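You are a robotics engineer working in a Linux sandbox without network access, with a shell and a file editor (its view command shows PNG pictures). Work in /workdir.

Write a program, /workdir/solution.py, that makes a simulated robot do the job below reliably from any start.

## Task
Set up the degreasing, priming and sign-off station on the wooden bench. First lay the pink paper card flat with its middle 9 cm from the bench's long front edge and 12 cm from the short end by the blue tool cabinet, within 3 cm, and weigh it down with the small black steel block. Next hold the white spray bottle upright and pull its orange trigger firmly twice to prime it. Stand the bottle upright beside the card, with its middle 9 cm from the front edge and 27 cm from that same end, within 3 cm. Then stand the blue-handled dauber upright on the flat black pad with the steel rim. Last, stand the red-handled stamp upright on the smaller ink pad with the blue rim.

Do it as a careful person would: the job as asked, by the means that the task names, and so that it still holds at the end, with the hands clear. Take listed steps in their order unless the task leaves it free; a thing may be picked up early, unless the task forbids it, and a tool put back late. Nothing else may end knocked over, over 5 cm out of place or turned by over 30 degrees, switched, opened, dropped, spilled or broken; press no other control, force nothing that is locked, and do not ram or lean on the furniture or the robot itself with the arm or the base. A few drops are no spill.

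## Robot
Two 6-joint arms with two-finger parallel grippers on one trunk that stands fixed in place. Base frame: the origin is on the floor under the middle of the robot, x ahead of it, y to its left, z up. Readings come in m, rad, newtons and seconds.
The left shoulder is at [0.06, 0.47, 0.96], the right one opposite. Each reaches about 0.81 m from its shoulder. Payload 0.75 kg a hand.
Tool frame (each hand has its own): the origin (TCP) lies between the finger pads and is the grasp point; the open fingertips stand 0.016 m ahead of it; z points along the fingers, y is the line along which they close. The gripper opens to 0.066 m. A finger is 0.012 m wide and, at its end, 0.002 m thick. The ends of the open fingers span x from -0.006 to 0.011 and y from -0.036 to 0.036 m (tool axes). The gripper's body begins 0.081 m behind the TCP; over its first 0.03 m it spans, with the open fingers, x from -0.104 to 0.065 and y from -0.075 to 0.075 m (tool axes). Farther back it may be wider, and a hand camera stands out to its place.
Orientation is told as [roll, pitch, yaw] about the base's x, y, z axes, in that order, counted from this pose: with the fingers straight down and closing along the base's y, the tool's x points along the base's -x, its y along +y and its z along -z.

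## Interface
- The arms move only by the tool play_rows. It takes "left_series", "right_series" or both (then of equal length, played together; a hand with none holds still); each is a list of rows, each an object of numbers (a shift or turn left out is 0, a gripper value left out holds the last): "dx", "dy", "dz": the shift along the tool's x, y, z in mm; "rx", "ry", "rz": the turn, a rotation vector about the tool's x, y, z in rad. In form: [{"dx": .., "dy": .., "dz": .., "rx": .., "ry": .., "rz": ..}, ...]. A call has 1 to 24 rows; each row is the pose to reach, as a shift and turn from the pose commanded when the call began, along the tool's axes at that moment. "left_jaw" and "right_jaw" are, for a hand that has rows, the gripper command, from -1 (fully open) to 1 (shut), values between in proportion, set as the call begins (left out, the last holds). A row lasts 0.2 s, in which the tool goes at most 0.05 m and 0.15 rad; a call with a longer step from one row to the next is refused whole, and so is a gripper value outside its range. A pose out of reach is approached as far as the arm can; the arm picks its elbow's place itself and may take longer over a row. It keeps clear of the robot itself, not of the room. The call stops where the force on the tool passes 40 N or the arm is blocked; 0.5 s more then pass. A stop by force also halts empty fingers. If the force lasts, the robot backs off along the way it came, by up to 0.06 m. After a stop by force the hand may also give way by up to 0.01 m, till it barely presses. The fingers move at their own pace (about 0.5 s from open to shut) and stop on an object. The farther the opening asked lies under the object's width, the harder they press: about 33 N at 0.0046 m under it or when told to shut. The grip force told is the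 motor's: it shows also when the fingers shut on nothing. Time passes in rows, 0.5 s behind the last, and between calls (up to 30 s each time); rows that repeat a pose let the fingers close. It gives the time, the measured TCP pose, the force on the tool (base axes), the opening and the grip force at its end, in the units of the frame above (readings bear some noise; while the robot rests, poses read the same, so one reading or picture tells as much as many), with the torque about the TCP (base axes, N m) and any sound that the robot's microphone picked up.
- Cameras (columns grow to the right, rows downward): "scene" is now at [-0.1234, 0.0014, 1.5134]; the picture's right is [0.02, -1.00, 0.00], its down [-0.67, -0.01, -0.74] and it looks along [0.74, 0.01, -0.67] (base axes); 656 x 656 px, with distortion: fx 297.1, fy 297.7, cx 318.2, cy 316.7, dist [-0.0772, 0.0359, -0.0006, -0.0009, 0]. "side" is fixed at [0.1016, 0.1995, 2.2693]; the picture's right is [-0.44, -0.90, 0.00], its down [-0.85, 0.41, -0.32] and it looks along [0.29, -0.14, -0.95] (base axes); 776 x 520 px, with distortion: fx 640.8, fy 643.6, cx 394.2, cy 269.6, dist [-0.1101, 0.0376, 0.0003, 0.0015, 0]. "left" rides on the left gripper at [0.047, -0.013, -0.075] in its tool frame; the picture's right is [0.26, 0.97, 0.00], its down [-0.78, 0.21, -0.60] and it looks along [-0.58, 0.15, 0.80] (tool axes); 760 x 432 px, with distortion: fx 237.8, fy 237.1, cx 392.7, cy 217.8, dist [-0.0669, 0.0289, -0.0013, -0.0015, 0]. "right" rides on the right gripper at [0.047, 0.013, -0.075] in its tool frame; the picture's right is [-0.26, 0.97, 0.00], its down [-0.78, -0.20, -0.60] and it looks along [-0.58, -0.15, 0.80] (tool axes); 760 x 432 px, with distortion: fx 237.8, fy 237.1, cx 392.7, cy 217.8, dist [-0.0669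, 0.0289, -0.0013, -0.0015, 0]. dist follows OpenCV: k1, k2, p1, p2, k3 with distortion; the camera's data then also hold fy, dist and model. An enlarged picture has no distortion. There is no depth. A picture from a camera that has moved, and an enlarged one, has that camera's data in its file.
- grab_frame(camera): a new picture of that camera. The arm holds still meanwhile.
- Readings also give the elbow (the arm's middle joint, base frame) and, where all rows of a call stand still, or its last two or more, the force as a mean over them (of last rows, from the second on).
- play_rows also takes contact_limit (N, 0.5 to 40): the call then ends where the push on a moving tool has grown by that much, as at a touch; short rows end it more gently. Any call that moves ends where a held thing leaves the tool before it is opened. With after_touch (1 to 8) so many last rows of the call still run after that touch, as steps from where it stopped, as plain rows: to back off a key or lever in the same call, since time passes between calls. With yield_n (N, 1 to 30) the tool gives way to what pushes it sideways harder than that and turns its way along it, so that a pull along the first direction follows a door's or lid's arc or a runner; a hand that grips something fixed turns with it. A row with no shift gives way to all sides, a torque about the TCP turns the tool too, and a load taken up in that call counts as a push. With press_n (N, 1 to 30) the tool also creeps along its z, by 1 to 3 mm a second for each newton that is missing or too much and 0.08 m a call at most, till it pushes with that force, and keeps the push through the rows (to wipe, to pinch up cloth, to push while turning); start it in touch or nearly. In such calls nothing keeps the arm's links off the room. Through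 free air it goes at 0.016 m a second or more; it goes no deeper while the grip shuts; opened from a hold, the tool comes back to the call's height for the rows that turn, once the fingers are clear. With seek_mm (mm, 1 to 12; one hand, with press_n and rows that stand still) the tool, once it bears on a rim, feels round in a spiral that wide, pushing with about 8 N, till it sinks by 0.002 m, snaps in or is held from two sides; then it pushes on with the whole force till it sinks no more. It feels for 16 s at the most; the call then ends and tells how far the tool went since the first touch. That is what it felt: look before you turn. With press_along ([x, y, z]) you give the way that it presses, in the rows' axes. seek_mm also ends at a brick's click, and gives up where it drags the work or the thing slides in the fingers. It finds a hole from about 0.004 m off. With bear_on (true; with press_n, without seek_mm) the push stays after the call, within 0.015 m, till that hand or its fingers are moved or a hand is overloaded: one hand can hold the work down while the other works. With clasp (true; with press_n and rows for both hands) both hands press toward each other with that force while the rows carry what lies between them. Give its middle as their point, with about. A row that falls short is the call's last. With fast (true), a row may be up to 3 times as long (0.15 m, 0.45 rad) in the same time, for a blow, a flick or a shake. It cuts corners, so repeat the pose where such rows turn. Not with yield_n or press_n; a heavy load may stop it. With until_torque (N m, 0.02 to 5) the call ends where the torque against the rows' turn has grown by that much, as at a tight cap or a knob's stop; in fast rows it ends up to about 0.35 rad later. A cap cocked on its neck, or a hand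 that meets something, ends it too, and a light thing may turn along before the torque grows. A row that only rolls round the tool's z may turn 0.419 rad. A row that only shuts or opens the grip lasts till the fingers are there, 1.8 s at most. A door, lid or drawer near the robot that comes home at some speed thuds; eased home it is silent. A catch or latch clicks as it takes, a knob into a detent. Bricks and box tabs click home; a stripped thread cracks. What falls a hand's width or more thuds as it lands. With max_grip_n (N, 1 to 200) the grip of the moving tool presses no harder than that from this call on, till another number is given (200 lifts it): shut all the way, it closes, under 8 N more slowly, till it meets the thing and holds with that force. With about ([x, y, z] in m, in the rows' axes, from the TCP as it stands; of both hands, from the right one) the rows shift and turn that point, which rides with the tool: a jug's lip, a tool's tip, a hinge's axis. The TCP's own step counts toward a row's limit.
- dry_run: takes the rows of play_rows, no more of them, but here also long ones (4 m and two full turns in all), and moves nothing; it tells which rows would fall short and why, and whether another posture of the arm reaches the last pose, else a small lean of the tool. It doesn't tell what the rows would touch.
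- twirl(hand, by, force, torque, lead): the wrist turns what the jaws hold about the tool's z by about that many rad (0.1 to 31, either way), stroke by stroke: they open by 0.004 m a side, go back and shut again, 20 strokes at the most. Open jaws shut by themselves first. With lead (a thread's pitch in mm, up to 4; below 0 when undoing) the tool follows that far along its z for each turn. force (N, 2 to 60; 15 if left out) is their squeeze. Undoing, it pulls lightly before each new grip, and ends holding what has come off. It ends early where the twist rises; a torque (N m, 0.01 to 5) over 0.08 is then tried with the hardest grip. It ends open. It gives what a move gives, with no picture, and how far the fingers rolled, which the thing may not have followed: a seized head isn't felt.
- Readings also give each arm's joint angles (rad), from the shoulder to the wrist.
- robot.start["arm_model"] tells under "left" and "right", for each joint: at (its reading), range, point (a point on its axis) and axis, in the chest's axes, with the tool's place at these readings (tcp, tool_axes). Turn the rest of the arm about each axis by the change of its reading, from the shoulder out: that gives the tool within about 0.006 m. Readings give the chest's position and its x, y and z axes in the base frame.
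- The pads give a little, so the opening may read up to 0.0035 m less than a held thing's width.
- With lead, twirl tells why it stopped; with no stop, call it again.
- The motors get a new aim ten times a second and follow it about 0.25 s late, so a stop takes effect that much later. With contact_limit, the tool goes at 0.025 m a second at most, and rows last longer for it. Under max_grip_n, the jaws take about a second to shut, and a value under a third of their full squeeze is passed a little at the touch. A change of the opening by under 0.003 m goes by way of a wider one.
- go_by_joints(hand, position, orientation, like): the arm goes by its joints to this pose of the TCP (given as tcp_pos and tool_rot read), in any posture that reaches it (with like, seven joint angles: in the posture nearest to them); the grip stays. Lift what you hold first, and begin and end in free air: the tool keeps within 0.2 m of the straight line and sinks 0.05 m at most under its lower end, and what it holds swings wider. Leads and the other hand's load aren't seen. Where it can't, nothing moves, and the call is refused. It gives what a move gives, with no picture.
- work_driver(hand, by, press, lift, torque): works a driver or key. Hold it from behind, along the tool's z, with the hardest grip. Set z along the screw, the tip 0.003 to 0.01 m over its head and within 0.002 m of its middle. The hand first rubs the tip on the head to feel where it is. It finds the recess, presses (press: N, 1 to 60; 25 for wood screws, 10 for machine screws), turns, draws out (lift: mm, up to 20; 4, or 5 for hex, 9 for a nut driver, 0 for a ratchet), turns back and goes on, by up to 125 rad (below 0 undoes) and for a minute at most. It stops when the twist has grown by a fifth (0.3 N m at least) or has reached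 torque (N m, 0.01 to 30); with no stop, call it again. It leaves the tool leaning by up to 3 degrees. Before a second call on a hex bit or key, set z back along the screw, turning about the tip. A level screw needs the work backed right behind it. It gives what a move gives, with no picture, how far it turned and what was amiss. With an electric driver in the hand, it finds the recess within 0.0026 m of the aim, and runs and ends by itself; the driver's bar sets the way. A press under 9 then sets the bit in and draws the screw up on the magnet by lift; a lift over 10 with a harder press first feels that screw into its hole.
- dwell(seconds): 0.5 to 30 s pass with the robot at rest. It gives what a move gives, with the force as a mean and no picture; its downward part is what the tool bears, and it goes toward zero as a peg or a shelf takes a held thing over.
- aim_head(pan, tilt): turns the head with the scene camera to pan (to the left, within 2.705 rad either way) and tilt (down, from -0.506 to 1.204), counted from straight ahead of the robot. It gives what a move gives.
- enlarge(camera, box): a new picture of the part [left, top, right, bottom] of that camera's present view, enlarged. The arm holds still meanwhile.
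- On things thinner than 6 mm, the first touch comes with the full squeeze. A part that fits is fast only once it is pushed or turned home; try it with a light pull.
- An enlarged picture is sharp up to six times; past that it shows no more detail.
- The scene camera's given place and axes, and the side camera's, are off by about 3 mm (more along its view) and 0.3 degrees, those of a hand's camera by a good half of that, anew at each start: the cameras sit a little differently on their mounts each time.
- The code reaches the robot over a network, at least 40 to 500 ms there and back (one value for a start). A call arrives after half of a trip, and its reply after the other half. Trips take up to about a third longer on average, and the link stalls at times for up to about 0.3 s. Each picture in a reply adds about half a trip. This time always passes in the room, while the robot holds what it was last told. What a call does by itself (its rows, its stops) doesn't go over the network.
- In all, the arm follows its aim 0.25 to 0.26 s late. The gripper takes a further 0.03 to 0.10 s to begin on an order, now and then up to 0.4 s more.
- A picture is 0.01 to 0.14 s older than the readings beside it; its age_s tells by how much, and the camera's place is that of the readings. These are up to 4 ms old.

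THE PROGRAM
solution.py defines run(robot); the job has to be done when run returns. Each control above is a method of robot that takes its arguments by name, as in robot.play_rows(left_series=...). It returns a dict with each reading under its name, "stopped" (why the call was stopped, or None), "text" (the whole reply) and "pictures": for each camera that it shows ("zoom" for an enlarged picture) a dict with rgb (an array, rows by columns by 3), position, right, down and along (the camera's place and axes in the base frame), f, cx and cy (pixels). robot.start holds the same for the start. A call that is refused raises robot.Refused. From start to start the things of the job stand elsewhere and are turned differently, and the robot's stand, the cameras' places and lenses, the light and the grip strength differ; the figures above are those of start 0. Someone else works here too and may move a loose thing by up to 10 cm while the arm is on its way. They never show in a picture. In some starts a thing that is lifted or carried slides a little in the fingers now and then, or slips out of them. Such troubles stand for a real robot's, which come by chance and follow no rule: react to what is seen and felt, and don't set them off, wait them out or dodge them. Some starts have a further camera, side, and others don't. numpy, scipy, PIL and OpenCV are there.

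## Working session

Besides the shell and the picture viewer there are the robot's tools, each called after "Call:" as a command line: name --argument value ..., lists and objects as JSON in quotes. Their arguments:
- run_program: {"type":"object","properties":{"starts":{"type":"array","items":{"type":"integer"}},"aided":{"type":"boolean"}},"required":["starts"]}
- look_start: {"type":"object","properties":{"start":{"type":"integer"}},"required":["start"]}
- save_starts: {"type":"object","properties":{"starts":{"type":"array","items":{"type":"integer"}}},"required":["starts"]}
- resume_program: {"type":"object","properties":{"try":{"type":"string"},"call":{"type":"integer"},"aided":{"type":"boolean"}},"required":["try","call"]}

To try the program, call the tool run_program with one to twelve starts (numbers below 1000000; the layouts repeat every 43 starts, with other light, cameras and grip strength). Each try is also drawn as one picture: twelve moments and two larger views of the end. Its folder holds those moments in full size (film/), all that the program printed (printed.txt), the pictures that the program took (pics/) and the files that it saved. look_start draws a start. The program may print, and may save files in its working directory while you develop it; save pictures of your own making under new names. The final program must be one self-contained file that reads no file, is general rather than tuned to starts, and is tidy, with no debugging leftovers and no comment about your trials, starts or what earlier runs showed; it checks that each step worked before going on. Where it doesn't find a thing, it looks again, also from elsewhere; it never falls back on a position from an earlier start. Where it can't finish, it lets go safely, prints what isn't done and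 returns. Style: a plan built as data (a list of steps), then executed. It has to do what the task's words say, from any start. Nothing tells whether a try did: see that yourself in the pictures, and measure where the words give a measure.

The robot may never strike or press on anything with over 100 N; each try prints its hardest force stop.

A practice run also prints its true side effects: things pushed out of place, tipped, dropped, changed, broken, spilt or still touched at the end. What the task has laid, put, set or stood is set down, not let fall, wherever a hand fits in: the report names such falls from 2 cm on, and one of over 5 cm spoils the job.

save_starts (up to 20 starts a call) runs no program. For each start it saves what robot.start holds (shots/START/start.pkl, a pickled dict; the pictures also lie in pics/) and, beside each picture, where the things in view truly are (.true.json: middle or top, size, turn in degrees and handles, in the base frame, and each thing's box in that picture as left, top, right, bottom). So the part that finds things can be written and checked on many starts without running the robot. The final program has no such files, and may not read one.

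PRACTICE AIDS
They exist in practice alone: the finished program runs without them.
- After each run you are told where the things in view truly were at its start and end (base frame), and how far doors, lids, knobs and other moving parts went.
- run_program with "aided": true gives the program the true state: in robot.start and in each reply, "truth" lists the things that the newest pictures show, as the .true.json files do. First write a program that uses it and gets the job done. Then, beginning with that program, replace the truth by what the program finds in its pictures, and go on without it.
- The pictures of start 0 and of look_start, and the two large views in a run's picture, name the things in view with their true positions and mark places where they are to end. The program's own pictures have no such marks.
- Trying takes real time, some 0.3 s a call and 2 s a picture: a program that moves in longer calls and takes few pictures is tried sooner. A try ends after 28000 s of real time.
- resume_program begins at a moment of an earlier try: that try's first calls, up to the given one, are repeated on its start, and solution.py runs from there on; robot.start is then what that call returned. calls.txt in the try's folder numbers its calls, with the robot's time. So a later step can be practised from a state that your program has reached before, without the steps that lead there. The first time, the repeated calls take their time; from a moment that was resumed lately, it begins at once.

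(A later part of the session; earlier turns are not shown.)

```bash
cd /workdir; cat dev/p6_handle.py
```

```text
# ---------------------------------------------------------------- planning a move

STAND_OFF = Pose(np.array([0.0, 0.0, -0.06]))
DRAW_BACK = Pose(np.array([0.0, 0.0, -0.045]))
SLIDE_ALLOWANCE = 0.012
DRAG_PRESS = 6.0
UNDERFOOT = ("bench", "card")
ALL_ROUND = tuple(range(0, 360, 10))
DETOURS = 0, 0.015, -0.015, 0.03, -0.03, 0.06, -0.06, 0.1, -0.1


@dataclass
class Hold:
    """How a thing is held, and how high over the bench it is carried.

    The fingers meet it at `height` over one of the `spots` of its foot, with the TCP `depth` short of that point.
    They come from one of the `headings` and `tilts`, in degrees. `weight` is given for a thing that bends the arm.
    `lanes` are distances from the bench's front edge at which the thing may be carried along that edge.
    """
    height: float
    depth: float
    width: float
    tilts: tuple
    headings: tuple
    lifts: tuple = (0.026, 0.045, 0.017)
    cameras_on_top: tuple = (False, True)
    spots: tuple = ((0.0, 0.0),)
    weight: float = 0.0
    lanes: tuple = ()

    def grips(self):
        """A stack of poses of the tool in the thing's frame."""
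        turns = [tool_turn(np.radians(heading), np.radians(tilt), on_top)
                 for heading, tilt, on_top in itertools.product(self.headings, self.tilts, self.cameras_on_top)]
        return stack([Pose(np.array([*spot, self.height]) - axes @ self.contact, axes)
                      for axes in turns for spot in self.spots])

    @property
    def contact(self):
        return np.array([FINGERTIP[0], 0.0, self.depth])

    @property
    def opening(self):
        return min(self.width + 0.028, OPEN)

    @property
    def release(self):
        return min(self.width + 0.018, OPEN)


HOLDS = {
    "block": Hold(0.015, 0.006, 0.03, (0, 15, 30, 45), (0, 180)),
    "ink pad": Hold(0.008, 0.011, 0.06, (0, 15, 30, 38), (0, 180), (0.026, 0.045, 0.017, 0.052),
                    spots=((0, 0), (-0.02, 0), (0.02, 0))),
    "stamp": Hold(0.066, 0.002, 0.026, (15, 30, 38, 45, 52, 60, 66, 75), ALL_ROUND),
    "dauber": Hold(0.062, 0.002, 0.022, (15, 30, 45, 60), ALL_ROUND),
    "bottle": Hold(0.194, 0.005, 0.027, (80, 90), (-30, -20, -10, 0, 10, 20, 30, 172, 180, 188), (0.024, 0.045),
                   (True,), weight=6.0),
}
# The same holds, for taking a thing round the others where there is no way between them.
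ROUNDABOUT = {name: replace(hold, lanes=(0.02, 0.0, -0.02)) for name, hold in HOLDS.items()}
# How a flat thing is dragged under the fingertips.
DRAGS = {
    "card": Hold(0.001, 0.016, 0.004, (30,), ALL_ROUND, (0.0,), (False,), ((0, 0), (0, -0.016), (0, 0.016))),
    "ink pad": Hold(0.013, 0.016, 0.004, (30, 43), ALL_ROUND, (0.0,), spots=((0, 0), (-0.02, 0), (0.02, 0))),
}


@dataclass
class Move:
    """Which arm takes a thing in which grip, where it is to be left, and its poses on the way to above there."""
    arm: Arm
    hold: Hold
    grip: Pose
    goal: Pose
    way: Pose = None


def comfort(room, arm, tools, gap, back=STAND_OFF, near=(), moved=None, weight=0.0):
    """How well the arm can work at each of a stack of tool poses, about 1 at best; minus infinity where it cannot."""
    keys = np.c_[tools.p, tools.R[:, 0], tools.R[:, 2]].round(4) + 0.0
    _, distinct, copies = np.unique(keys, axis=0, return_index=True, return_inverse=True)
    tools = tools[distinct]
    at, before = arm.joints_for(tools), arm.joints_for(tools * back)
    looking_down = -tools.R[:, 2] @ arm.mount.R[:, 2]
    leeway = np.minimum(arm.leeway(at), arm.leeway(before))
    able = (leeway > 0.03) & (np.abs(at - before).max(1) < 1.0) & (looking_down > 0.2)
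    clear = np.zeros(len(at))
    if able.any():
        clear[able] = np.minimum(room.clearance(arm, at[able], gap, (*near, *UNDERFOOT), moved),
                                 room.clearance(arm, before[able], gap, near, moved))
    strain = ramp(at[:, 2], 1.2, 0.7) * (0.1 + 0.2 * weight)
    score = 0.5 * ramp(clear, 0, 0.03) + 0.25 * ramp(leeway, 0, 0.3) + 0.25 * ramp(looking_down, 0.2, 0.85) - strain
    return np.where(clear > 0.003, score, -np.inf)[copies.ravel()]


def keeps_clear(clearances, margin):
    """Whether a way with these clearances keeps its margin, as far as its two ends allow."""
    widening = 0.001 * np.arange(len(clearances)) - 0.002
    needed = np.minimum(clearances[0] + widening, (clearances[-1] + widening)[::-1])
    return (clearances > np.minimum(needed, margin)).all()


def elbow_room(room, thing, pose):
    """How far the thing at this pose is from the others that stand as high, and from the furnishings."""
    others = [other.foot() for other in room.known(thing)
              if other.name not in UNDERFOOT and other.pose.p[2] + other.height > pose.p[2] + 0.003]
    others += [block for name, block in room.fixed if name in ("oven", "jug", "cup")]
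    return min(thing.foot(pose).spacing(other) for other in others)


def headroom(room, thing, pose):
    """How far the thing keeps from the furnishings while it is lowered to this pose."""
    skin = pose.apply(np.vstack([thing.skin, thing.skin + UP * 0.026]))
    return min(block.distance(skin).min() for name, block in room.fixed if name not in UNDERFOOT)


def free_ways(room, thing, goal, lift, lanes=()):
    """Stacks of poses that take the thing at this height over the bench to above the goal, touching nothing."""
    level = max(max(room.support(thing, thing.pose.p), goal.p[2]) + min(lift, 0.026), room.bench.p[2] + lift)
    first, last = (upright([*pose.p[:2], level], pose.yaw) for pose in (thing.pose, goal))
    blocks = [block for name, block in room.obstacles(thing) if name not in UNDERFOOT]
    half_way, to_bench = first.nudged(first.twist_to(last) / 2), room.bench.inverse()
    aside = unit(np.cross(UP, last.p - first.p + [1e-6, 0, 0]))
    routes = [[half_way.shifted(aside * detour)] for detour in DETOURS
              if not detour or to_bench.apply(half_way.p + aside * detour)[:2].min() > 0.035]
    routes += [[Pose(room.bench.apply([lane, *to_bench.apply(end.p)[1:]]), half_way.R) for end in (first, last)]
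               for lane in lanes]
    ways = []
    for stops in routes:
        legs = (between(a, b, 0.008)[1:] for a, b in zip([first, *stops], [*stops, last]))
        poses = stack([first, *itertools.chain(*legs)])
        skin = (poses[:, None] * Pose(thing.skin - UP * np.clip(lift - 0.014, 0.0, SLIDE_ALLOWANCE))).p
        close = [block for block in blocks if block.distance(poses.p).min() < thing.radius + thing.height + 0.02]
        clearances = np.min([block.distance(skin).min(1) for block in close] + [np.ones(len(skin))], axis=0)
        if keeps_clear(clearances, 0.006 if lift == 0 else 0.012):
            ways.append(poses)
    return ways


def path_along(room, thing, move, way):
    """The joints with which the move's arm takes the thing along this way; None if it cannot."""
    arm, hold = move.arm, move.hold
    tools = way * move.grip
    if hold.weight:
        wanted, tools = tools[-1], arm.outward(tools, arm.joints_for(thing.pose * move.grip)[0, 1])
        if length(tools[-1].p - wanted.p) > 0.006:
            return None
    path = arm.trace(tools, 0.0)
    if path is None:
        return None
    clearances = room.clearance(arm, path, hold.width, UNDERFOOT, thing)
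    return path if clearances.min() > 0 and keeps_clear(clearances, 0.012) else None


def rated_moves(room, thing, arm, hold, grips, goals):
    """(score, number of the goal, Move) for all grips and goals at which this arm can take and leave the thing."""
    places = stack([goal for goal, _ in goals])
    taking = (np.ones(1) if arm.held is thing else
              comfort(room, arm, thing.pose * grips, hold.opening, near=[thing.name], weight=hold.weight))
    grips, taking = grips[np.isfinite(taking)], taking[np.isfinite(taking)]
    if not len(taking):
        return []
    off_centre = length((grips * Pose(hold.contact)).p[:, :2])
    taking = taking - 3 * off_centre + room.random.normal(size=len(taking)) * min(0.08 * room.setbacks.total(), 0.2)
    goal_index, grip_index = np.indices((len(goals), len(taking))).reshape(2, -1)
    tools = places[goal_index] * grips[grip_index]
    leaving = comfort(room, arm, tools, hold.release, DRAW_BACK, moved=thing, weight=hold.weight)
    swing = np.abs(arm.joints_for(tools) - arm.joints_for(thing.pose * grips)[grip_index]).max(1)
    scores = (np.minimum(leaving, taking[grip_index]) + (leaving + taking[grip_index]) / 2 - 0.06 * swing
              + np.array([liking for _, liking in goals])[goal_index])
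    return [(scores[n], goal_index[n], Move(arm, hold, grips[grip_index[n]], places[goal_index[n]]))
            for n in np.flatnonzero(np.isfinite(scores) & (swing < 2.6))]


def choose_move(room, thing, goals, holds=HOLDS, arms=None, grips=None):
    """The best way to take the thing to one of the goals, which are (pose, liking) pairs."""
    hold, holder = holds[thing.name], room.holder(thing)
    arms, grips = ([holder], holder.grip[None]) if holder else (arms or room.arms.values(), grips or hold.grips())
    goals = [(goal, liking + 80 * min(space - 0.015, 0.0)) for goal, liking in goals
             if elbow_room(room, thing, goal) > 0.004 and (space := headroom(room, thing, goal)) > 0.005]
    choices = sorted((choice for arm in arms if goals for choice in rated_moves(room, thing, arm, hold, grips, goals)),
                     key=lambda choice: -choice[0])
    ranks = np.unique(np.geomspace(1, len(choices), 70).round().astype(int)) if choices else []
    for lift in hold.lifts:
        ways = {}
        for _, number, move in (choices[rank - 1] for rank in ranks):
            if number not in ways:
                ways[number] = free_ways(room, thing, move.goal, lift, hold.lanes)
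            move.way = next((way for way in ways[number] if path_along(room, thing, move, way) is not None), None)
            if move.way:
                return move
    raise NoWay(f"no way was found to move the {thing.name}")


def goals_about(place, yaws, shifts=(), cost=12.0):
    """Goals at this place and at these distances round it, liked the less the farther off they are."""
    offsets = [np.zeros(3)] + [turn(UP * angle)[:, 0] * shift for shift in shifts for angle in np.arange(8) * np.pi / 4]
    return [(upright(place + offset, yaw), -cost * length(offset)) for offset in offsets for yaw in yaws]


# ---------------------------------------------------------------- picking up and setting down

def reach_for(room, thing, move, clear_by=0.0):
    """Brings the open hand to its grip in stages, and looks before each."""
    arm, gap, planned = move.arm, move.hold.opening, thing.pose
    room.park(room.other(arm))
    far = arm.joints_for(stack([thing.pose * move.grip * Pose(STAND_OFF.p * share) for share in (2.0, 1.5, 1.0)]))
    usable = (arm.leeway(far) > 0) & (np.abs(far - far[-1]).max(1) < 1.0)
    if abs(arm.gap - gap) > 0.004:
        arm.set_gap(gap)
    view = room.look_from(arm, far[np.argmax(np.minimum(room.clearance(arm, far, gap), 0.04) * usable)])
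    for share, within, blocked_at in (0.9, 0.007, 0.03), (0.35, 0.0025, 0.02), (clear_by, 0.002, 0.008):
        if thing.tall and share > 0.3:
            room.track_down(thing)
        seen, view = room.watch(arm, thing, view), None
        change = planned.twist_to(thing.pose)
        if length(change[:3]) > 0.015 or length(change[3:]) > 0.35:
            raise Moved(f"the {thing.name} is not where it was")
        if not seen and not thing.tall and share > 0.3:
            raise Trouble(f"the {arm.side} hand does not see the {thing.name}")
        arm.settle(thing.pose * move.grip * Pose(STAND_OFF.p * share), within * np.array([1, 1, 1.6]), blocked_at)


def note_home(thing):
    """Notes where a thing that is about to be moved belongs."""
    unmoved = length(thing.pose.p - thing.first_seen.p) < NOTABLE_SHIFT
    thing.home = thing.home or (thing.pose if unmoved else thing.first_seen)


def pick_up(room, thing, move):
    """Grips the thing and lifts it to the height of its way."""
    arm, hold = move.arm, move.hold
    reach_for(room, thing, move)
    note_home(thing)
    arm.set_gap(0.0)
    if abs(arm.gap - hold.width) > 0.008:
        arm.set_gap(hold.opening)
        raise Trouble(f"the grip on the {thing.name} failed")
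    in_hand = arm.pose.inverse() * thing.pose
    arm.grip = in_hand.shifted([0, -in_hand.apply(UP * hold.height)[1], 0]).inverse()
    arm.held, arm.held_gap, arm.slid = thing, arm.gap, 0.0
    lifted = between(arm.pose, arm.pose.shifted(UP * (move.way.p[0, 2] - thing.pose.p[2])))
    if hold.weight:
        arm.follow(arm.joints_for(arm.outward(lifted, arm.joints[1])), 0.04, sag=arm.sag + arm.bearing(hold.weight))
    else:
        arm.move(lifted[-1])


def carry(room, thing, move):
    """Takes the thing along its way, after picking it up if need be. A light one is looked at every so often."""
    arm = move.arm
    if arm.held is not thing:
        pick_up(room, thing, move)
    if move.hold.weight:
        return arm.follow(arm.joints_for(arm.outward(move.way * arm.grip, arm.joints[1])), 0.1)
    count = len(move.way.p)
    for stretch in np.array_split(np.arange(count), count // 10 + 1):
        room.watch(arm)
        poses = move.way[stretch].shifted(UP * arm.slid)
        path = arm.trace(poses * arm.grip, leeway=-0.08)
        if path is None or room.clearance(arm, path, arm.gap, UNDERFOOT).min() < -0.005:
            raise Trouble(f"the {arm.side} arm cannot take the {thing.name} any farther")
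        shortfall = poses.p[0, 2] - thing.pose.p[2]
        if shortfall > 0.006:
            arm.move(arm.pose.shifted(UP * shortfall))
        arm.follow(path, 0.1)
    room.watch(arm)


def set_down(room, arm, goal=None):
    """Lowers the held thing until it stands, at the goal or else right below, then lets go and draws back."""
    thing, hold = arm.held, HOLDS[arm.held.name]
    if goal is None:
        goal = upright([*thing.pose.p[:2], room.support(thing, thing.pose.p)], thing.pose.yaw)
    else:
        arm.settle(goal.shifted(UP * (0.014 + arm.slid)) * arm.grip, np.array([0.0025, 0.0025, 0.01]))
    sag = arm.sag - arm.bearing(hold.weight)
    for aim in np.arange(arm.slid - 0.005, -0.018, -0.006):
        arm.move(goal.shifted(UP * aim) * arm.grip, 0.025, sag=sag)
        height = thing.pose.p[2] - goal.p[2]
        if height - aim > (0.002 if height < 0.004 else 0.012):
            break
    if height - aim > 0.01:
        arm.move(arm.pose, sag=sag)
    thing.pose, arm.held = upright([*thing.pose.p[:2], goal.p[2]], thing.pose.yaw), None
    arm.set_gap(hold.release)
    arm.move(arm.pose * DRAW_BACK, sag=sag)
    if thing.tall:
        room.track_down(thing)
    elif not room.watch(arm, thing):
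        room.park(arm)
        room.take_stock()


def shift(room, thing, move):
    carry(room, thing, move)
    set_down(room, move.arm, None if move.hold.weight else move.goal)


def drag(room, thing, move):
    """Slides a flat thing over the bench under two fingertips, and looks and corrects until it is at the goal."""
    reach_for(room, thing, move, clear_by=0.2)
    note_home(thing)
    arm, unloaded = move.arm, move.arm.sag
    arm.move(thing.pose * move.grip, 0.02, sag=unloaded - arm.bearing(DRAG_PRESS))
    try:
        for _ in range(4):
            move.grip = thing.pose.inverse() * arm.pose
            on_top = (np.abs(move.grip.apply(FINGERTIP)) < thing.foot().half - 0.004)[:2].all()
            if length(thing.pose.p - move.goal.p) < 0.004 or not on_top:
                break
            ways = free_ways(room, thing, upright(move.goal.p, thing.pose.yaw), 0.0)
            path = next((path for way in ways if (path := path_along(room, thing, move, way)) is not None), None)
            if path is None:
                break
            arm.follow(path, 0.05)
            thing.pose = upright([*(arm.pose * move.grip.inverse()).p[:2], thing.pose.p[2]], thing.pose.yaw)
            if not room.watch(arm, thing):
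                break
    finally:
        arm.move(arm.pose.shifted(UP * 0.004), sag=unloaded)
        arm.move(arm.pose.shifted(UP * 0.045))
    if not room.watch(arm, thing):
        raise Trouble(f"the {thing.name} is not to be seen")


def way_aside(room, thing, kept_free=(), holds=HOLDS, toward=None):
    """The move to a near and roomy spot where the thing can be gripped again, clear of the card and of these boxes.

    A standing thing stays on its side of the bottle's place if it can, so that the bottle will not cut it off.
    With `toward`, the spot is as near to that place as can be, and within reach of the arm that is nearest to there.
    """
    def side_of_bottle(place):
        return room.bench.inverse().apply(place)[1] > BOTTLE_PLACE[1]

    def can_grip(arm, goal):
        spare_reach = unit(goal.p - arm.shoulder) * [1, 1, 0] * (0.0 if holds is HOLDS else 0.015)
        return comfort(room, arm, goal.shifted(spare_reach) * grips, gap, moved=thing).max() > 0

    spots = level_grid(room.bench, np.arange(0.04, 0.29, 0.02), np.arange(0.04, 0.8, 0.02)).reshape(-1, 3)
    kept_free = [*kept_free, *(other.foot() for other in room.known(thing) if other.name == "card")]
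    near, takers = (thing.pose.p, room.arms.values()) if toward is None else (toward, [room.nearest_arm(toward)])
    angles, goals = (0.0, -0.5, 0.5) if holds is HOLDS else (0.0,), []
    for place, angle in itertools.product(spots[length(spots - thing.pose.p) < 0.3], angles):
        goal = upright(place, thing.pose.yaw + angle)
        spacing = min([elbow_room(room, thing, goal), *map(thing.foot(goal).spacing, kept_free)])
        if spacing > 0.015 and room.bench.inverse().apply(goal.apply(thing.points))[:, :2].min() > 0.012:
            stretch = max(length(place - room.nearest_arm(place).shoulder), 0.55)
            cut_off = not thing.flat and toward is None and side_of_bottle(place) != side_of_bottle(near)
            effort = length(place - near) + stretch + 0.03 * abs(angle) + 0.25 * cut_off
            goals.append((goal, 15 * min(spacing, 0.04) - 3 * effort))
    grips, gap = HOLDS[thing.name].grips(), HOLDS[thing.name].opening
    in_reach = ((goal, liking) for goal, liking in sorted(goals, key=lambda goal: -goal[1])
                if any(can_grip(arm, goal) for arm in takers))
    while batch := list(itertools.islice(in_reach, 40)):
        with suppress(NoWay):
            return choose_move(room, thing, batch, holds)
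    raise NoWay(f"no spot was found to set the {thing.name} aside")


def set_aside(room, thing, kept_free):
    """Lifts the thing out of these boxes. A flat one is first dragged to where it can be gripped, if need be."""
    def choose():
        return way_aside(room, thing, [*kept_free, *kept_for_later(room)])

    try:
        move = choose()
    except NoWay:
        if thing.name not in DRAGS:
            raise
        drag(room, thing, way_aside(room, thing, holds=DRAGS))
        move = choose()
    shift(room, thing, move)


def make_way(room, thing, choose, *spared):
    """The move that `choose()` finds for the thing, after as few others as it takes have been set aside."""
    movable = [other for other in room.loose(thing, *spared, *room.finished)
               if other.name in ("stamp", "dauber", "block", "ink pad") and length(other.pose.p - thing.pose.p) < 0.4]
    counts = range(1 if room.holder(thing) else 4)
    for blockers in (some for count in counts for some in itertools.combinations(movable, count)):
        poses = [blocker.pose for blocker in blockers]
        try:
            for blocker in blockers:
                blocker.pose = None
            move = choose()
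        except NoWay:
            continue
        finally:
            for blocker, pose in zip(blockers, poses):
                blocker.pose = pose
        for blocker in blockers:
            set_aside(room, blocker, [*map(thing.foot, move.way[::3]), thing.foot(move.goal)])
        return choose() if blockers else move
    raise NoWay(f"no way was found to move the {thing.name}")


def kept_for_later(room):
    """Boxes round the bottle's way to its place and round the ink pad's own place."""
    bottle, pad = room.things["bottle"], room.things["ink pad"]
    goal = upright(room.bench.apply([*BOTTLE_PLACE, 0]), bottle.pose.yaw)
    return [bottle.foot(pose) for pose in between(bottle.pose, goal, 0.04)] + [pad.foot(pad.home)]
```

```bash
cd /workdir; cat dev/p7_steps.py; cat dev/dbg.py; cat dev/x12.py
```

```text
# ---------------------------------------------------------------- the steps

CARD_PLACE = (0.09, 0.12)
BOTTLE_PLACE = (0.09, 0.27)
TRIGGER = np.array([0.044, 0.0, 0.208])
PULL_DEPTH = 0.043
# How far a push on the trigger swings the held bottle's foot toward its nozzle.
SWING = 0.008
SLID_DOWN = "the bottle has slid down in the fingers"


def is_at(room, thing, place, within=0.027):
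    return not room.holder(thing) and length(room.bench.inverse().apply(thing.pose.p)[:2] - place) < within


def slide_to(room, card, place):
    """Slides the card to the place, as clear of the ink pad's own place as can be."""
    pad, middle = room.things["ink pad"], room.bench.apply([*place, 0])
    pad_place = pad.foot(pad.home)

    def choose():
        goals = [(goal, liking + 25 * min(card.foot(goal).spacing(pad_place), 0.0))
                 for goal, liking in goals_about(middle, [card.pose.yaw], (0.009, 0.017))]
        return choose_move(room, card, goals, DRAGS)

    for thing in room.loose(card):
        if not thing.flat and not thing.tall and card.foot().spacing(thing.foot()) < -0.01:
            shift(room, thing, way_aside(room, thing, [card.foot(upright(middle, card.pose.yaw))]))
    drag(room, card, make_way(room, card, choose))


def is_home(room, thing):
    if thing.home is None:
        return True
    distance, angle = length((thing.pose.p - thing.home.p)[:2]), thing.least_turn(thing.pose, thing.home)
    return not room.holder(thing) and distance < 0.046 and abs(angle) < 0.47


def put_back(room, thing):
    """Puts a thing that was set aside back near where it stood, as clear of the card as can be.

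    If it cannot be gripped where it lies, it is first dragged to where it can.
    """
    card, bottle = room.things["card"], room.things["bottle"]
    bottle_place = bottle.foot(upright(room.bench.apply([*BOTTLE_PLACE, 0]), bottle.pose.yaw))
    yaws = thing.pose.yaw + thing.least_turn(thing.pose, thing.home) + np.array([-0.36, -0.18, 0, 0.18, 0.36])
    goals = goals_about(thing.home.p, yaws, (0.02, 0.03, 0.04), 5.0)
    goals = [(goal, liking + 40 * min(thing.foot(goal).spacing(card.foot()), 0.004)
              + 10 * min(thing.foot(goal).spacing(bottle_place), 0.0)) for goal, liking in goals]
    try:
        shift(room, thing, make_way(room, thing, lambda: choose_move(room, thing, goals)))
    except NoWay:
        if any(arm.held for arm in room.arms.values()):
            raise
        drag(room, thing, way_aside(room, thing, holds=DRAGS))
    if is_home(room, thing):
        thing.home = None


def stands_on(room, thing, base):
    x, y, z = base.pose.inverse().apply(thing.pose.p)
    half_x, half_y, _ = base.foot().half
    return not room.holder(thing) and abs(x) < half_x - 0.022 and abs(y) < half_y - 0.016 and z > base.height - 0.003


def stand_on(room, thing, base):
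    """Stands the thing near the middle of the base: lengthwise on a pad, and clear of the ink pad on the card.

    If no arm can take it all the way, it is set down in between and gripped anew.
    """
    def choose(holds=HOLDS):
        middle, yaws = base.pose.apply(UP * base.height), base.pose.yaw + np.radians(ALL_ROUND)
        if base.name == "card":
            pad = room.things["ink pad"]
            goals = [(goal, liking + 30 * min(thing.foot(goal).spacing(pad.foot(pad.home)), 0.02))
                     for goal, liking in goals_about(middle, yaws[::3], (0.008, 0.016))]
        else:
            goals = [(goal, liking - 0.4 * np.sin(goal.yaw - base.pose.yaw) ** 2)
                     for goal, liking in goals_about(middle, yaws, (0.009,), 40.0)]
        return choose_move(room, thing, goals, holds)

    def choose_any_way():
        with suppress(NoWay):
            return make_way(room, thing, choose, base)
        return choose(ROUNDABOUT)

    try:
        move = choose_any_way()
    except NoWay:
        shift(room, thing, way_aside(room, thing, toward=base.pose.p))
        clear_hands(room)
        move = choose_any_way()
    shift(room, thing, move)


def bottle_goals(room, bottle, place, short_by=0.0):
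    """Goals at the place and, liked far less, on the way there, from where the other hand can go on."""
    place = room.bench.apply([*place, 0]) - short_by * bottle.pose.R[:, 0] * [1, 1, 0]
    yaws = bottle.pose.yaw + np.radians(np.arange(-50, 51, 10))
    goals = goals_about(place, yaws, (0.014,))
    for share in np.linspace(0.2, 1.0, 5):
        stop = place + share * (bottle.pose.p - place) * [1, 1, 0]
        goals += [(goal, -0.9 - 3 * length(stop - place)) for goal, _ in goals_about(stop, yaws)]
    return goals


def trigger_touch(bottle_pose):
    """The pose of a shut hand whose fingertips touch the trigger from the front."""
    return bottle_pose * Pose(TRIGGER, tool_turn(np.pi, np.radians(85), True)) * Pose(-FINGERTIP)


def sight_trigger(room, view, bottle):
    """Puts the held bottle's place right, sideways, in height and in turn, by its orange parts seen from the front."""
    orange = Thing("spray head", [part for part in bottle.parts if part[0] == "orange"], bottle.boxes, bottle.mark)
    silhouette = Silhouette(view, orange, bottle.pose, room.bench)
    sideways = bottle.pose.R[:, 1]
    twists = np.array([[*sideways, 0, 0, 0], [*UP, 0, 0, 0], [*(-20 * TRIGGER[0] * sideways), *(20 * UP)]]) * 0.001
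    pose = silhouette.climb(bottle.pose, twists, (6, 3, 1, 0.5), 0.025)[1]
    if silhouette.sighting(pose).fit < GOOD_FIT:
        raise Trouble("the trigger is not to be seen")
    holder = room.holder(bottle)
    bottle.pose, holder.grip = pose, pose.inverse() * holder.pose


def blocks_trigger(grip):
    """Whether this grip on the bottle is so slanting and so high up that a fingertip stands behind the trigger."""
    return grip.R[0, 2] < 0.95 and grip.apply(HOLDS["bottle"].contact)[2] > HOLDS["bottle"].height + 0.005


def is_primed(room, bottle, pulls, place):
    return room.pulls >= pulls


def prime(room, bottle, pulls, place):
    """One hand holds the bottle up by its neck, over its place; the other presses the trigger home."""
    def choose():
        grips, goals = HOLDS["bottle"].grips(), bottle_goals(room, bottle, place, SWING)
        from_behind = grips[grips.R[:, 0, 2] > 0]
        touches = trigger_touch(stack([goal for goal, _ in goals]).shifted(UP * 0.02))
        holder = room.holder(bottle) or min(room.arms.values(), key=lambda arm: arm.shoulder @ bottle.pose.R[:, 0])
        eases = comfort(room, room.other(holder), touches, OPEN, moved=bottle)
        goals = [(goal, liking + ease) for (goal, liking), ease in zip(goals, eases) if np.isfinite(ease)]
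        return choose_move(room, bottle, goals, arms=[holder], grips=from_behind)

    move = make_way(room, bottle, choose)
    carry(room, bottle, move)
    hand = room.other(move.arm)

    def short_of_trigger(distance):
        return trigger_touch(bottle.pose) * Pose(-UP * distance)

    hand.set_gap(OPEN)
    room.look_from(hand, hand.joints_for(short_of_trigger(0.075))[0])
    hand.settle(short_of_trigger(0.04), 0.006)
    sight_trigger(room, room.look(hand), bottle)
    if blocks_trigger(move.arm.grip) and not room.setbacks[SLID_DOWN]:
        raise Trouble(SLID_DOWN)
    hand.set_gap(0.004)
    depth = PULL_DEPTH
    for _ in range(pulls + 3):
        if room.pulls >= pulls:
            break
        for distance in 0.025, 0.012:
            hand.settle(short_of_trigger(distance), 0.003)
            sight_trigger(room, hand.picture(), bottle)
        clicks, sag, ready = room.link.clicks, hand.sag, short_of_trigger(0.025)
        hand.play(hand.line_to(short_of_trigger(-depth).shifted(UP * -0.003)), 0.08)
        hand.move(ready, sag=sag)
        room.pulls += room.link.clicks > clicks
        depth += 0.005 * (room.link.clicks == clicks)
        move.arm.track_load()
    hand.move(short_of_trigger(0.06))
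    room.park(hand)


def stand_at(room, bottle, place):
    """Stands the bottle at the place. If the hand that holds it cannot reach that far, it is gripped anew.

    Its way is then planned once more, for the grip that the hand has truly got.
    """
    def choose():
        return choose_move(room, bottle, bottle_goals(room, bottle, place))

    if room.holder(bottle):
        set_down(room, room.holder(bottle))
    if not is_at(room, bottle, place, within=0.02):
        move = make_way(room, bottle, choose)
        pick_up(room, bottle, move)
        with suppress(NoWay):
            move = choose()
        shift(room, bottle, move)


@dataclass
class Step:
    """`do` and `check` are called with the room, the things that `names` lists, and `details`.

    The later steps do not build on a step that is a `tidying`, so they go on if it has to be given up.
    """
    words: str
    do: callable
    check: callable
    names: tuple
    details: tuple = ()
    tidying: bool = False


PLAN = [
    Step("lay the card at its place", slide_to, is_at, ("card",), (CARD_PLACE,)),
    Step("weigh the card down with the block", stand_on, stands_on, ("block", "card")),
    Step("put the ink pad back, if it was in the way", put_back, is_home, ("ink pad",), tidying=True),
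    Step("hold the bottle upright and pull its trigger twice", prime, is_primed, ("bottle",), (2, BOTTLE_PLACE)),
    Step("stand the bottle beside the card", stand_at, is_at, ("bottle",), (BOTTLE_PLACE,)),
    Step("stand the dauber on the primer pad", stand_on, stands_on, ("dauber", "primer pad")),
    Step("stand the stamp on the ink pad", stand_on, stands_on, ("stamp", "ink pad")),
]


# ---------------------------------------------------------------- carrying out the plan

ROUNDS = 40
SAME_SETBACKS = 4


def clear_hands(room):
    """Sets down whatever is held, and draws both arms back."""
    for arm in sorted(room.arms.values(), key=lambda arm: bool(arm.held)):
        thing = arm.held
        if thing:
            on_bench = upright([*thing.pose.p[:2], room.bench.p[2]], thing.pose.yaw)
            try:
                aside = None if elbow_room(room, thing, on_bench) > 0.002 else way_aside(room, thing)
            except NoWay:
                aside = None
            if aside:
                shift(room, thing, aside)
            else:
                set_down(room, arm)
        cramped = room.clearance(arm, arm.joints, arm.gap)[0] < 0.012 or (room.missing() and not arm.at_rest)
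        if cramped and arm.trace(arm.pose * STAND_OFF) is not None:
            arm.move(arm.pose * STAND_OFF)
        room.park(arm)


def is_done(room, step):
    things = [room.things[name] for name in step.names]
    return all(thing.pose for thing in things) and step.check(room, *things, *step.details)


def next_step(room):
    """The first step whose check fails. The things of the steps before it are then left alone."""
    done = list(itertools.takewhile(lambda step: step in room.given_up or is_done(room, step), PLAN))
    room.finished = [room.things[step.names[0]] for step in done]
    return PLAN[len(done)] if len(done) < len(PLAN) else None


def carry_out_plan(room):
    """Works on the first step that is not done, round by round, until a last look at everything finds none.

    After a setback, the hands are cleared and everything is looked at anew.
    """
    in_doubt = False
    for _ in range(ROUNDS):
        step = None
        try:
            if in_doubt or not next_step(room):
                clear_hands(room)
                room.take_stock()
                in_doubt = False
            if room.missing():
                raise Trouble(f"the {room.missing()[0].name} was not found")
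            step = next_step(room)
            if not step:
                return
            things = [room.things[name] for name in step.names]
            if any(arm.held not in (None, things[0]) for arm in room.arms.values()):
                clear_hands(room)
            step.do(room, *things, *step.details)
        except Moved as news:
            print(f"Planning anew: {news}.")
        except Trouble as trouble:
            print(f"Setback: {trouble}.")
            room.setbacks[str(trouble)] += 1
            in_doubt = True
            if room.setbacks[str(trouble)] >= SAME_SETBACKS:
                if not (step and step.tidying):
                    break
                room.given_up.append(step)
    raise Trouble("there were too many setbacks")


def run(robot):
    room = Room(robot)
    try:
        room.survey()
        carry_out_plan(room)
    except Exception as trouble:
        print(f"Stopping: {trouble}.")
        for _ in range(3):
            try:
                clear_hands(room)
                break
            except Trouble as further:
                print(f"While clearing the hands: {further}.")
    undone = [step.words for step in PLAN if not is_done(room, step)]
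    print("Not done: " + "; ".join(undone) + "." if undone else "All steps are done.")


import pickle, traceback, time as _time, functools
np.set_printoptions(suppress=True, linewidth=200, precision=3, legacy="1.25")
_NM={'index card':'card','setting block':'block','spray bottle':'bottle','primer dauber':'dauber','rubber stamp':'stamp','ink pad':'ink pad','primer pad':'primer pad'}
_G={'n':0,'truth':{},'room':None,'pic':0}
_F=open('trace.txt','w')
def note(*a): print(f"[{_G['n']}]",*a,file=_F,flush=True)
def mm(v): return (np.array(v)*1000).round(1)
_call=Link.call
def _dcall(self,control,**k):
    _G['n']+=1
    r=_call(self,control,**k); _G['last']=r
    for t in r.get('truth') or []:
        if t['name'] in _NM: _G['truth'][_NM[t['name']]]=t
    if control in('play_rows','dwell'):
        h='left' if 'left_series' in k else 'right'
        extra={a:b for a,b in r.items() if not a.startswith(('left','right','chest','head')) and a not in('text','time','pictures','truth','stopped','stops so far')}
        o={a:(np.round(b,2) if not isinstance(b,bool) else b) for a,b in k.items() if 'series' not in a}
        note(control[:4],h[0],len(k.get(h+'_series',[])),o or '','t',r['time'],'F',r[h+'_force'],'gap',r[h+'_finger_gap'],r[h+'_grasp_force'],r['stopped'] or '',extra or '')
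    return r
Link.call=_dcall
_play=Arm.play
def _dplay(self,path,*a,**k):
    r=_play(self,path,*a,**k); e=self.pose_at(np.array(path)[-1]).twist_to(self.pose)
    note('   at',mm(self.pose.p-[0,0,.9]),'miss',mm(e[:3]),np.degrees(e[3:]).round(1),'dq',mm(self.joints-np.array(path)[-1]).round(0),'lead',mm(self.command-self.joints+self.error[:6]).round(0))
    return r
Arm.play=_dplay
_look=Arm.look
def _dlook(self,*a):
    p=self.pose; t=_time.process_time(); v=_look(self,*a); e=p.twist_to(self.pose); _G['pic']+=1
    note('look',self.side,'UNMATCHED' if self.strayed>1e-4 else '', 'fix',mm(e[:3]),np.degrees(e[3:]).round(1),'err',mm(self.error).round(0),'cam',mm(self.mount.p[1]),round(_time.process_time()-t,1))
    if v is not None and _G['room']:
        rm=_G['room']
        pickle.dump(dict(view=v.__dict__|{'pose':(v.pose.p,v.pose.R)},side=self.side,tool=(self.pose.p,self.pose.R),gap=self.gap,held=self.held and self.held.name,grip=self.grip and (self.grip.p,self.grip.R),bench=(rm.bench.p,rm.bench.R),things={n:(t.pose.p,t.pose.R) for n,t in rm.things.items() if t.pose},truth=dict(_G['truth'])),open(f"look{_G['n']:03d}.pkl",'wb'))
    return v
Arm.look=_dlook
_recheck=Room.recheck
def _drecheck(self,view,thing,refine=True):
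    b=thing.pose; r=_recheck(self,view,thing,refine); t=_G['truth'].get(thing.name); head=view.pose.p[2]>1.45
    e=mm(thing.pose.p-t['centre'])[:2] if t else None
    if (refine and not head) or r==GONE or length(thing.pose.p-b.p)>0.006 or (t and length(e)>16 and r==SEEN):
        s=_G.get('s'); note('  head' if head else '  hand',thing.name,r,s and (round(s.fit,2),round(s.in_view,2)),'moved',mm(thing.pose.p-b.p)[:2],round(np.degrees(b.twist_to(thing.pose)[5])),'true',e)
    return r
Room.recheck=_drecheck
_fit=fit_thing
def fit_thing(*a,**k):
    _G['s']=_fit(*a,**k); return _G['s']
_search=Room.search
def _dsearch(self,view,thing,*a):
    p=_search(self,view,thing,*a); t=_G['truth'].get(thing.name)
    if _G['n']>8 or p is None or (t and length(p.p[:2]-t['centre'][:2])>0.015): note('  search',thing.name,'head' if view.pose.p[2]>1.45 else 'hand',p and mm(p.p),'true',t and (mm(t['centre']),t.get('tilt')))
    return p
Room.search=_dsearch
_slide=Room.measure_slide
def _dslide(self,view,arm):
    _slide(self,view,arm); t=_G['truth'].get(arm.held.name)
    note('  slid',mm(arm.slid),'z',mm(arm.held.pose.p[2]-.9),'true',t and (mm(t['foot_top_z'][0]-.9),t['tilt'],mm(arm.held.pose.p-t['centre'])[:2]))
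Room.measure_slide=_dslide
_init=Room.__init__
def _dinit(self,robot):
    _init(self,robot); _G['room']=self
    for t in robot.start.get('truth') or []:
        if t['name'] in _NM: _G['truth'][_NM[t['name']]]=t
Room.__init__=_dinit
_choose=choose_move
def choose_move(room,thing,*a,**k):
    t=_time.process_time(); _G['quiet']=True
    try: m=_choose(room,thing,*a,**k)
    except Trouble: note('choose',thing.name,'NONE',[n for n,x in room.things.items() if x.pose is None],round(_time.process_time()-t,1)); raise
    finally: _G['quiet']=False
    z=(thing.pose*m.grip).R
    note('choose',thing.name,m.arm.side,'head',round(np.degrees(np.arctan2(z[1,2],z[0,2]))),'tilt',round(np.degrees(np.arccos(min(1,-z[2,2])))),'top',z[2,0]>0,'turn',round(np.degrees(thing.pose.twist_to(m.goal)[5])),'goal',mm(room.bench.inverse().apply(m.goal.p)),'lift',mm(m.way.p[-1,2]-m.goal.p[2]),round(_time.process_time()-t,1))
    return m
_tinit=Trouble.__init__
def _dt(self,*a):
    _tinit(self,*a)
    if not _G.get('quiet'): note('TROUBLE',*a)
Trouble.__init__=_dt

def _wrap(step):
    do=step.do
    def f(room,*a):
        note('STEP',step.words); do(room,*a)
        note('DONE',is_done(room,step),{n:(t.pose and mm(room.bench.inverse().apply(t.pose.p))[:2].round().tolist()) for n,t in room.things.items() if n in step.names})
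    step.do=f
for _s in PLAN: _wrap(_s)
_sight=sight_trigger
def sight_trigger(room,view,bottle):
    b=bottle.pose; _sight(room,view,bottle); note('  trigger moved',mm(bottle.pose.p-b.p),'z',mm(bottle.pose.p[2]-.9),[(t.get('tilt'),t.get('now'),t.get('foot_top_z')) for t in _G['last'].get('truth') or [] if 'bottle' in t['name']])
_run=run
def run(robot):
    try: _run(robot)
    except Exception: note(traceback.format_exc()); raise

HEIGHTS = (0.194, 0.198, 0.201)
def blocks_trigger(grip): return False
def _tilt(link):
    T = {t['name']: t for t in link.call("grab_frame", camera="scene")['truth']}
    return T.get('spray bottle', {}).get('tilt'), T.get('spray bottle trigger', {}).get('now')
_p2 = Arm.play
def _peak(self, path, speed=0.2, sag=None):
    r = _p2(self, path, speed, sag)
    if speed == 0.08:
        _G['row'].append('in %s/%s' % _tilt(self.link)); _G['out'] = True
    elif _G.pop('out', False):
        _G['row'].append('out %s g%.1f' % (_tilt(self.link)[0], 1000 * self.link.arms['left'].gap))
    return r
Arm.play = _peak
_pick = pick_up
def pick_up(room, thing, move):
    _pick(room, thing, move)
    if thing.tall: _G['row'].append('slant %.0f g%.1f F%.0f' % (np.degrees(np.arccos(move.arm.grip.R[0, 2])), 1000 * move.arm.gap, room.link.readings['left_grasp_force']))
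PLAN[:] = PLAN[3:5]
def run(robot):
    room = Room(robot); room.survey()
    import io, contextlib
    for height in room.random.permutation(HEIGHTS) if False else np.roll(HEIGHTS, int(abs(robot.start['left_tcp_pos'][0]) * 1e4)):
        HOLDS['bottle'].height = height; room.pulls = 0; _G['row'] = [height]
        with contextlib.redirect_stdout(io.StringIO()):
            try: carry_out_plan(room)
            except Trouble as e: _G['row'].append(str(e))
        print(*_G['row'], dict(room.setbacks) or '', sep=' | ')
```

```bash
cd /workdir; ls runs | tail -30; cat dev/tr2.sh; for d in runs/053_*; do echo == $d; cat $d/printed.txt | cut -c1-260; done
```

```text
045_start232
045_start233
045_start234
045_start235
045_start236
045_start237
046_start238
046_start239
046_start240
046_start241
046_start242
046_start243
046_start244
046_start245
046_start246
046_start247
046_start248
046_start249
047_start246
048_start246
049_start246
050_start246
051_start246
052_start246
053_start124
053_start135
053_start138
053_start141
053_start154
053_start246
#!/bin/bash
# compact trace: tr2.sh run from to
bash /workdir/dev/tr.sh "$@" | sed -E 's/ F \[[^]]*\] gap/ g/; s/ t [0-9.]+//; s/ err \[.*//; s/\. / /g; s/\.\]/]/g; s/ dq \[.*lead/ L/' | awk '/ play /{p=$0; next} /\] at /{sub(/^\[[0-9]+\] at/,"",$0); print p $0; p=""; next} {if(p!="")print p; p=""; print}' | cut -c1-170
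== runs/053_start124
0.201 | slant 30 g26.3 F23 | in 14/20.0 | out 2 g26.2 | in 8/20.0 | out 5 g26.2 | 
0.194 | slant 30 g27.8 F23 | in 19/19.1 | out 2 g27.3 | in 20/20.0 | out 3 g26.8 | 
0.198 | slant 30 g27.0 F23 | in 18/20.0 | out 3 g26.4 | in 17/20.0 | out 3 g26.4 | 
== runs/053_start135
0.198 | slant 0 g28.5 F33 | in 20/20.0 | out 4 g27.8 | in 17/20.0 | out 2 g27.4 | 
0.201 | slant 10 g27.8 F34 | in 11/20.0 | out 5 g27.3 | in 9/20.0 | out 4 g26.7 | 
0.194 | slant 20 g29.0 F33 | in 21/20.0 | out 4 g28.4 | in 20/20.0 | out 8 g27.7 | slant 30 g28.9 F33 | 
== runs/053_start138
0.198 | slant 10 g32.3 F33 | in 1/20.0 | out 1 g32.3 | in 0/20.0 | out 0 g32.3 | slant 180 g30.5 F0 | 
0.201 | slant 10 g32.7 F33 | in 3/20.0 | out 3 g32.7 | in 3/20.0 | out 3 g32.7 | slant 180 g32.4 F0 | 
0.194 | slant 20 g28.6 F33 | in 12/20.0 | out 3 g28.4 | in 9/20.0 | out 9 g28.3 | slant 172 g28.9 F0 | slant 180 g27.9 F0 | slant 172 g28.5 F0 | 
== runs/053_start141
0.201 | slant 20 g28.6 F21 | in 6/20.0 | out 5 g28.3 | in 4/20.0 | out 4 g28.2 | 
0.194 | slant 20 g28.5 F21 | in 12/20.0 | out 0 g27.0 | in 7/20.0 | out 3 g26.5 | {'the left arm cannot go straight there': 1}
0.198 | slant 30 g28.4 F21 | in 6/20.0 | out 4 g27.8 | in 2/20.0 | out 1 g28.0 | {'the left arm cannot go straight there': 1}
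== runs/053_start154
0.201 | slant 20 g27.3 F33 | in 8/20.0 | out 8 g26.8 | in 9/20.0 | out 9 g26.7 | slant 172 g28.0 F0 | 
0.194 | slant 10 g28.0 F33 | in 25/20.0 | out 7 g27.2 | in 19/20.0 | out 1 g26.2 | slant 172 g29.0 F0 | 
0.198 | slant 10 g27.4 F33 | in 15/20.0 | out 6 g26.6 | in 13/20.0 | out 5 g26.6 | {'the left arm was stopped: stopped in row 4 (left hand): the force on the tool passed its limit at 40 N (the readings are from after the stop); the commanded pose is now the me
== runs/053_start246
0.194 | slant 10 g27.8 F32 | in 20/20.0 | out 1 g26.3 | in 14/20.0 | out 3 g26.3 | slant 173 g28.9 F0 | 
0.198 | slant 10 g28.4 F32 | in 2/20.0 | out 2 g28.4 | in 2/20.0 | out 2 g28.4 | there were too many setbacks | {'the left arm cannot go straight there': 4}
0.201 | there were too many setbacks | {'the left arm cannot go straight there': 5, 'no way was found to move the bottle': 1}
```

```bash
cd /workdir; grep -n "TROUBLE\|STEP" runs/053_start246/trace.txt | cut -c1-200; echo; grep -n "TROUBLE\|STEP" runs/053_start141/trace.txt | cut -c1-200; echo;  grep -n "TROUBLE\|STEP" runs/053_start154/trace.txt | cut -c1-200
```

```text
5:[7] STEP hold the bottle upright and pull its trigger twice
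67:[50] STEP stand the bottle beside the card
109:[79] STEP hold the bottle upright and pull its trigger twice
166:[117] STEP stand the bottle beside the card
167:[117] TROUBLE the left arm cannot go straight there
168:[117] TROUBLE the left arm cannot go straight there
169:[117] TROUBLE the left arm cannot go straight there
170:[117] TROUBLE the left arm cannot go straight there
171:[117] TROUBLE there were too many setbacks
172:[117] STEP hold the bottle upright and pull its trigger twice
174:[117] TROUBLE no way was found to move the bottle
175:[117] TROUBLE the left arm cannot go straight there
176:[117] TROUBLE there were too many setbacks

5:[7] STEP hold the bottle upright and pull its trigger twice
67:[50] STEP stand the bottle beside the card
82:[62] STEP hold the bottle upright and pull its trigger twice
90:[67] TROUBLE the left arm cannot go straight there
94:[73] STEP hold the bottle upright and pull its trigger twice
149:[109] STEP stand the bottle beside the card
159:[119] STEP hold the bottle upright and pull its trigger twice
216:[157] STEP stand the bottle beside the card

6:[7] STEP hold the bottle upright and pull its trigger twice
68:[50] STEP stand the bottle beside the card
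113:[80] STEP hold the bottle upright and pull its trigger twice
170:[118] STEP stand the bottle beside the card
214:[148] STEP hold the bottle upright and pull its trigger twice
271:[186] STEP stand the bottle beside the card
274:[187] TROUBLE the left arm was stopped: stopped in row 4 (left hand): the force on the tool passed its limit at 40 N (the readings are from after the stop); the commanded pose is now the measured 
```

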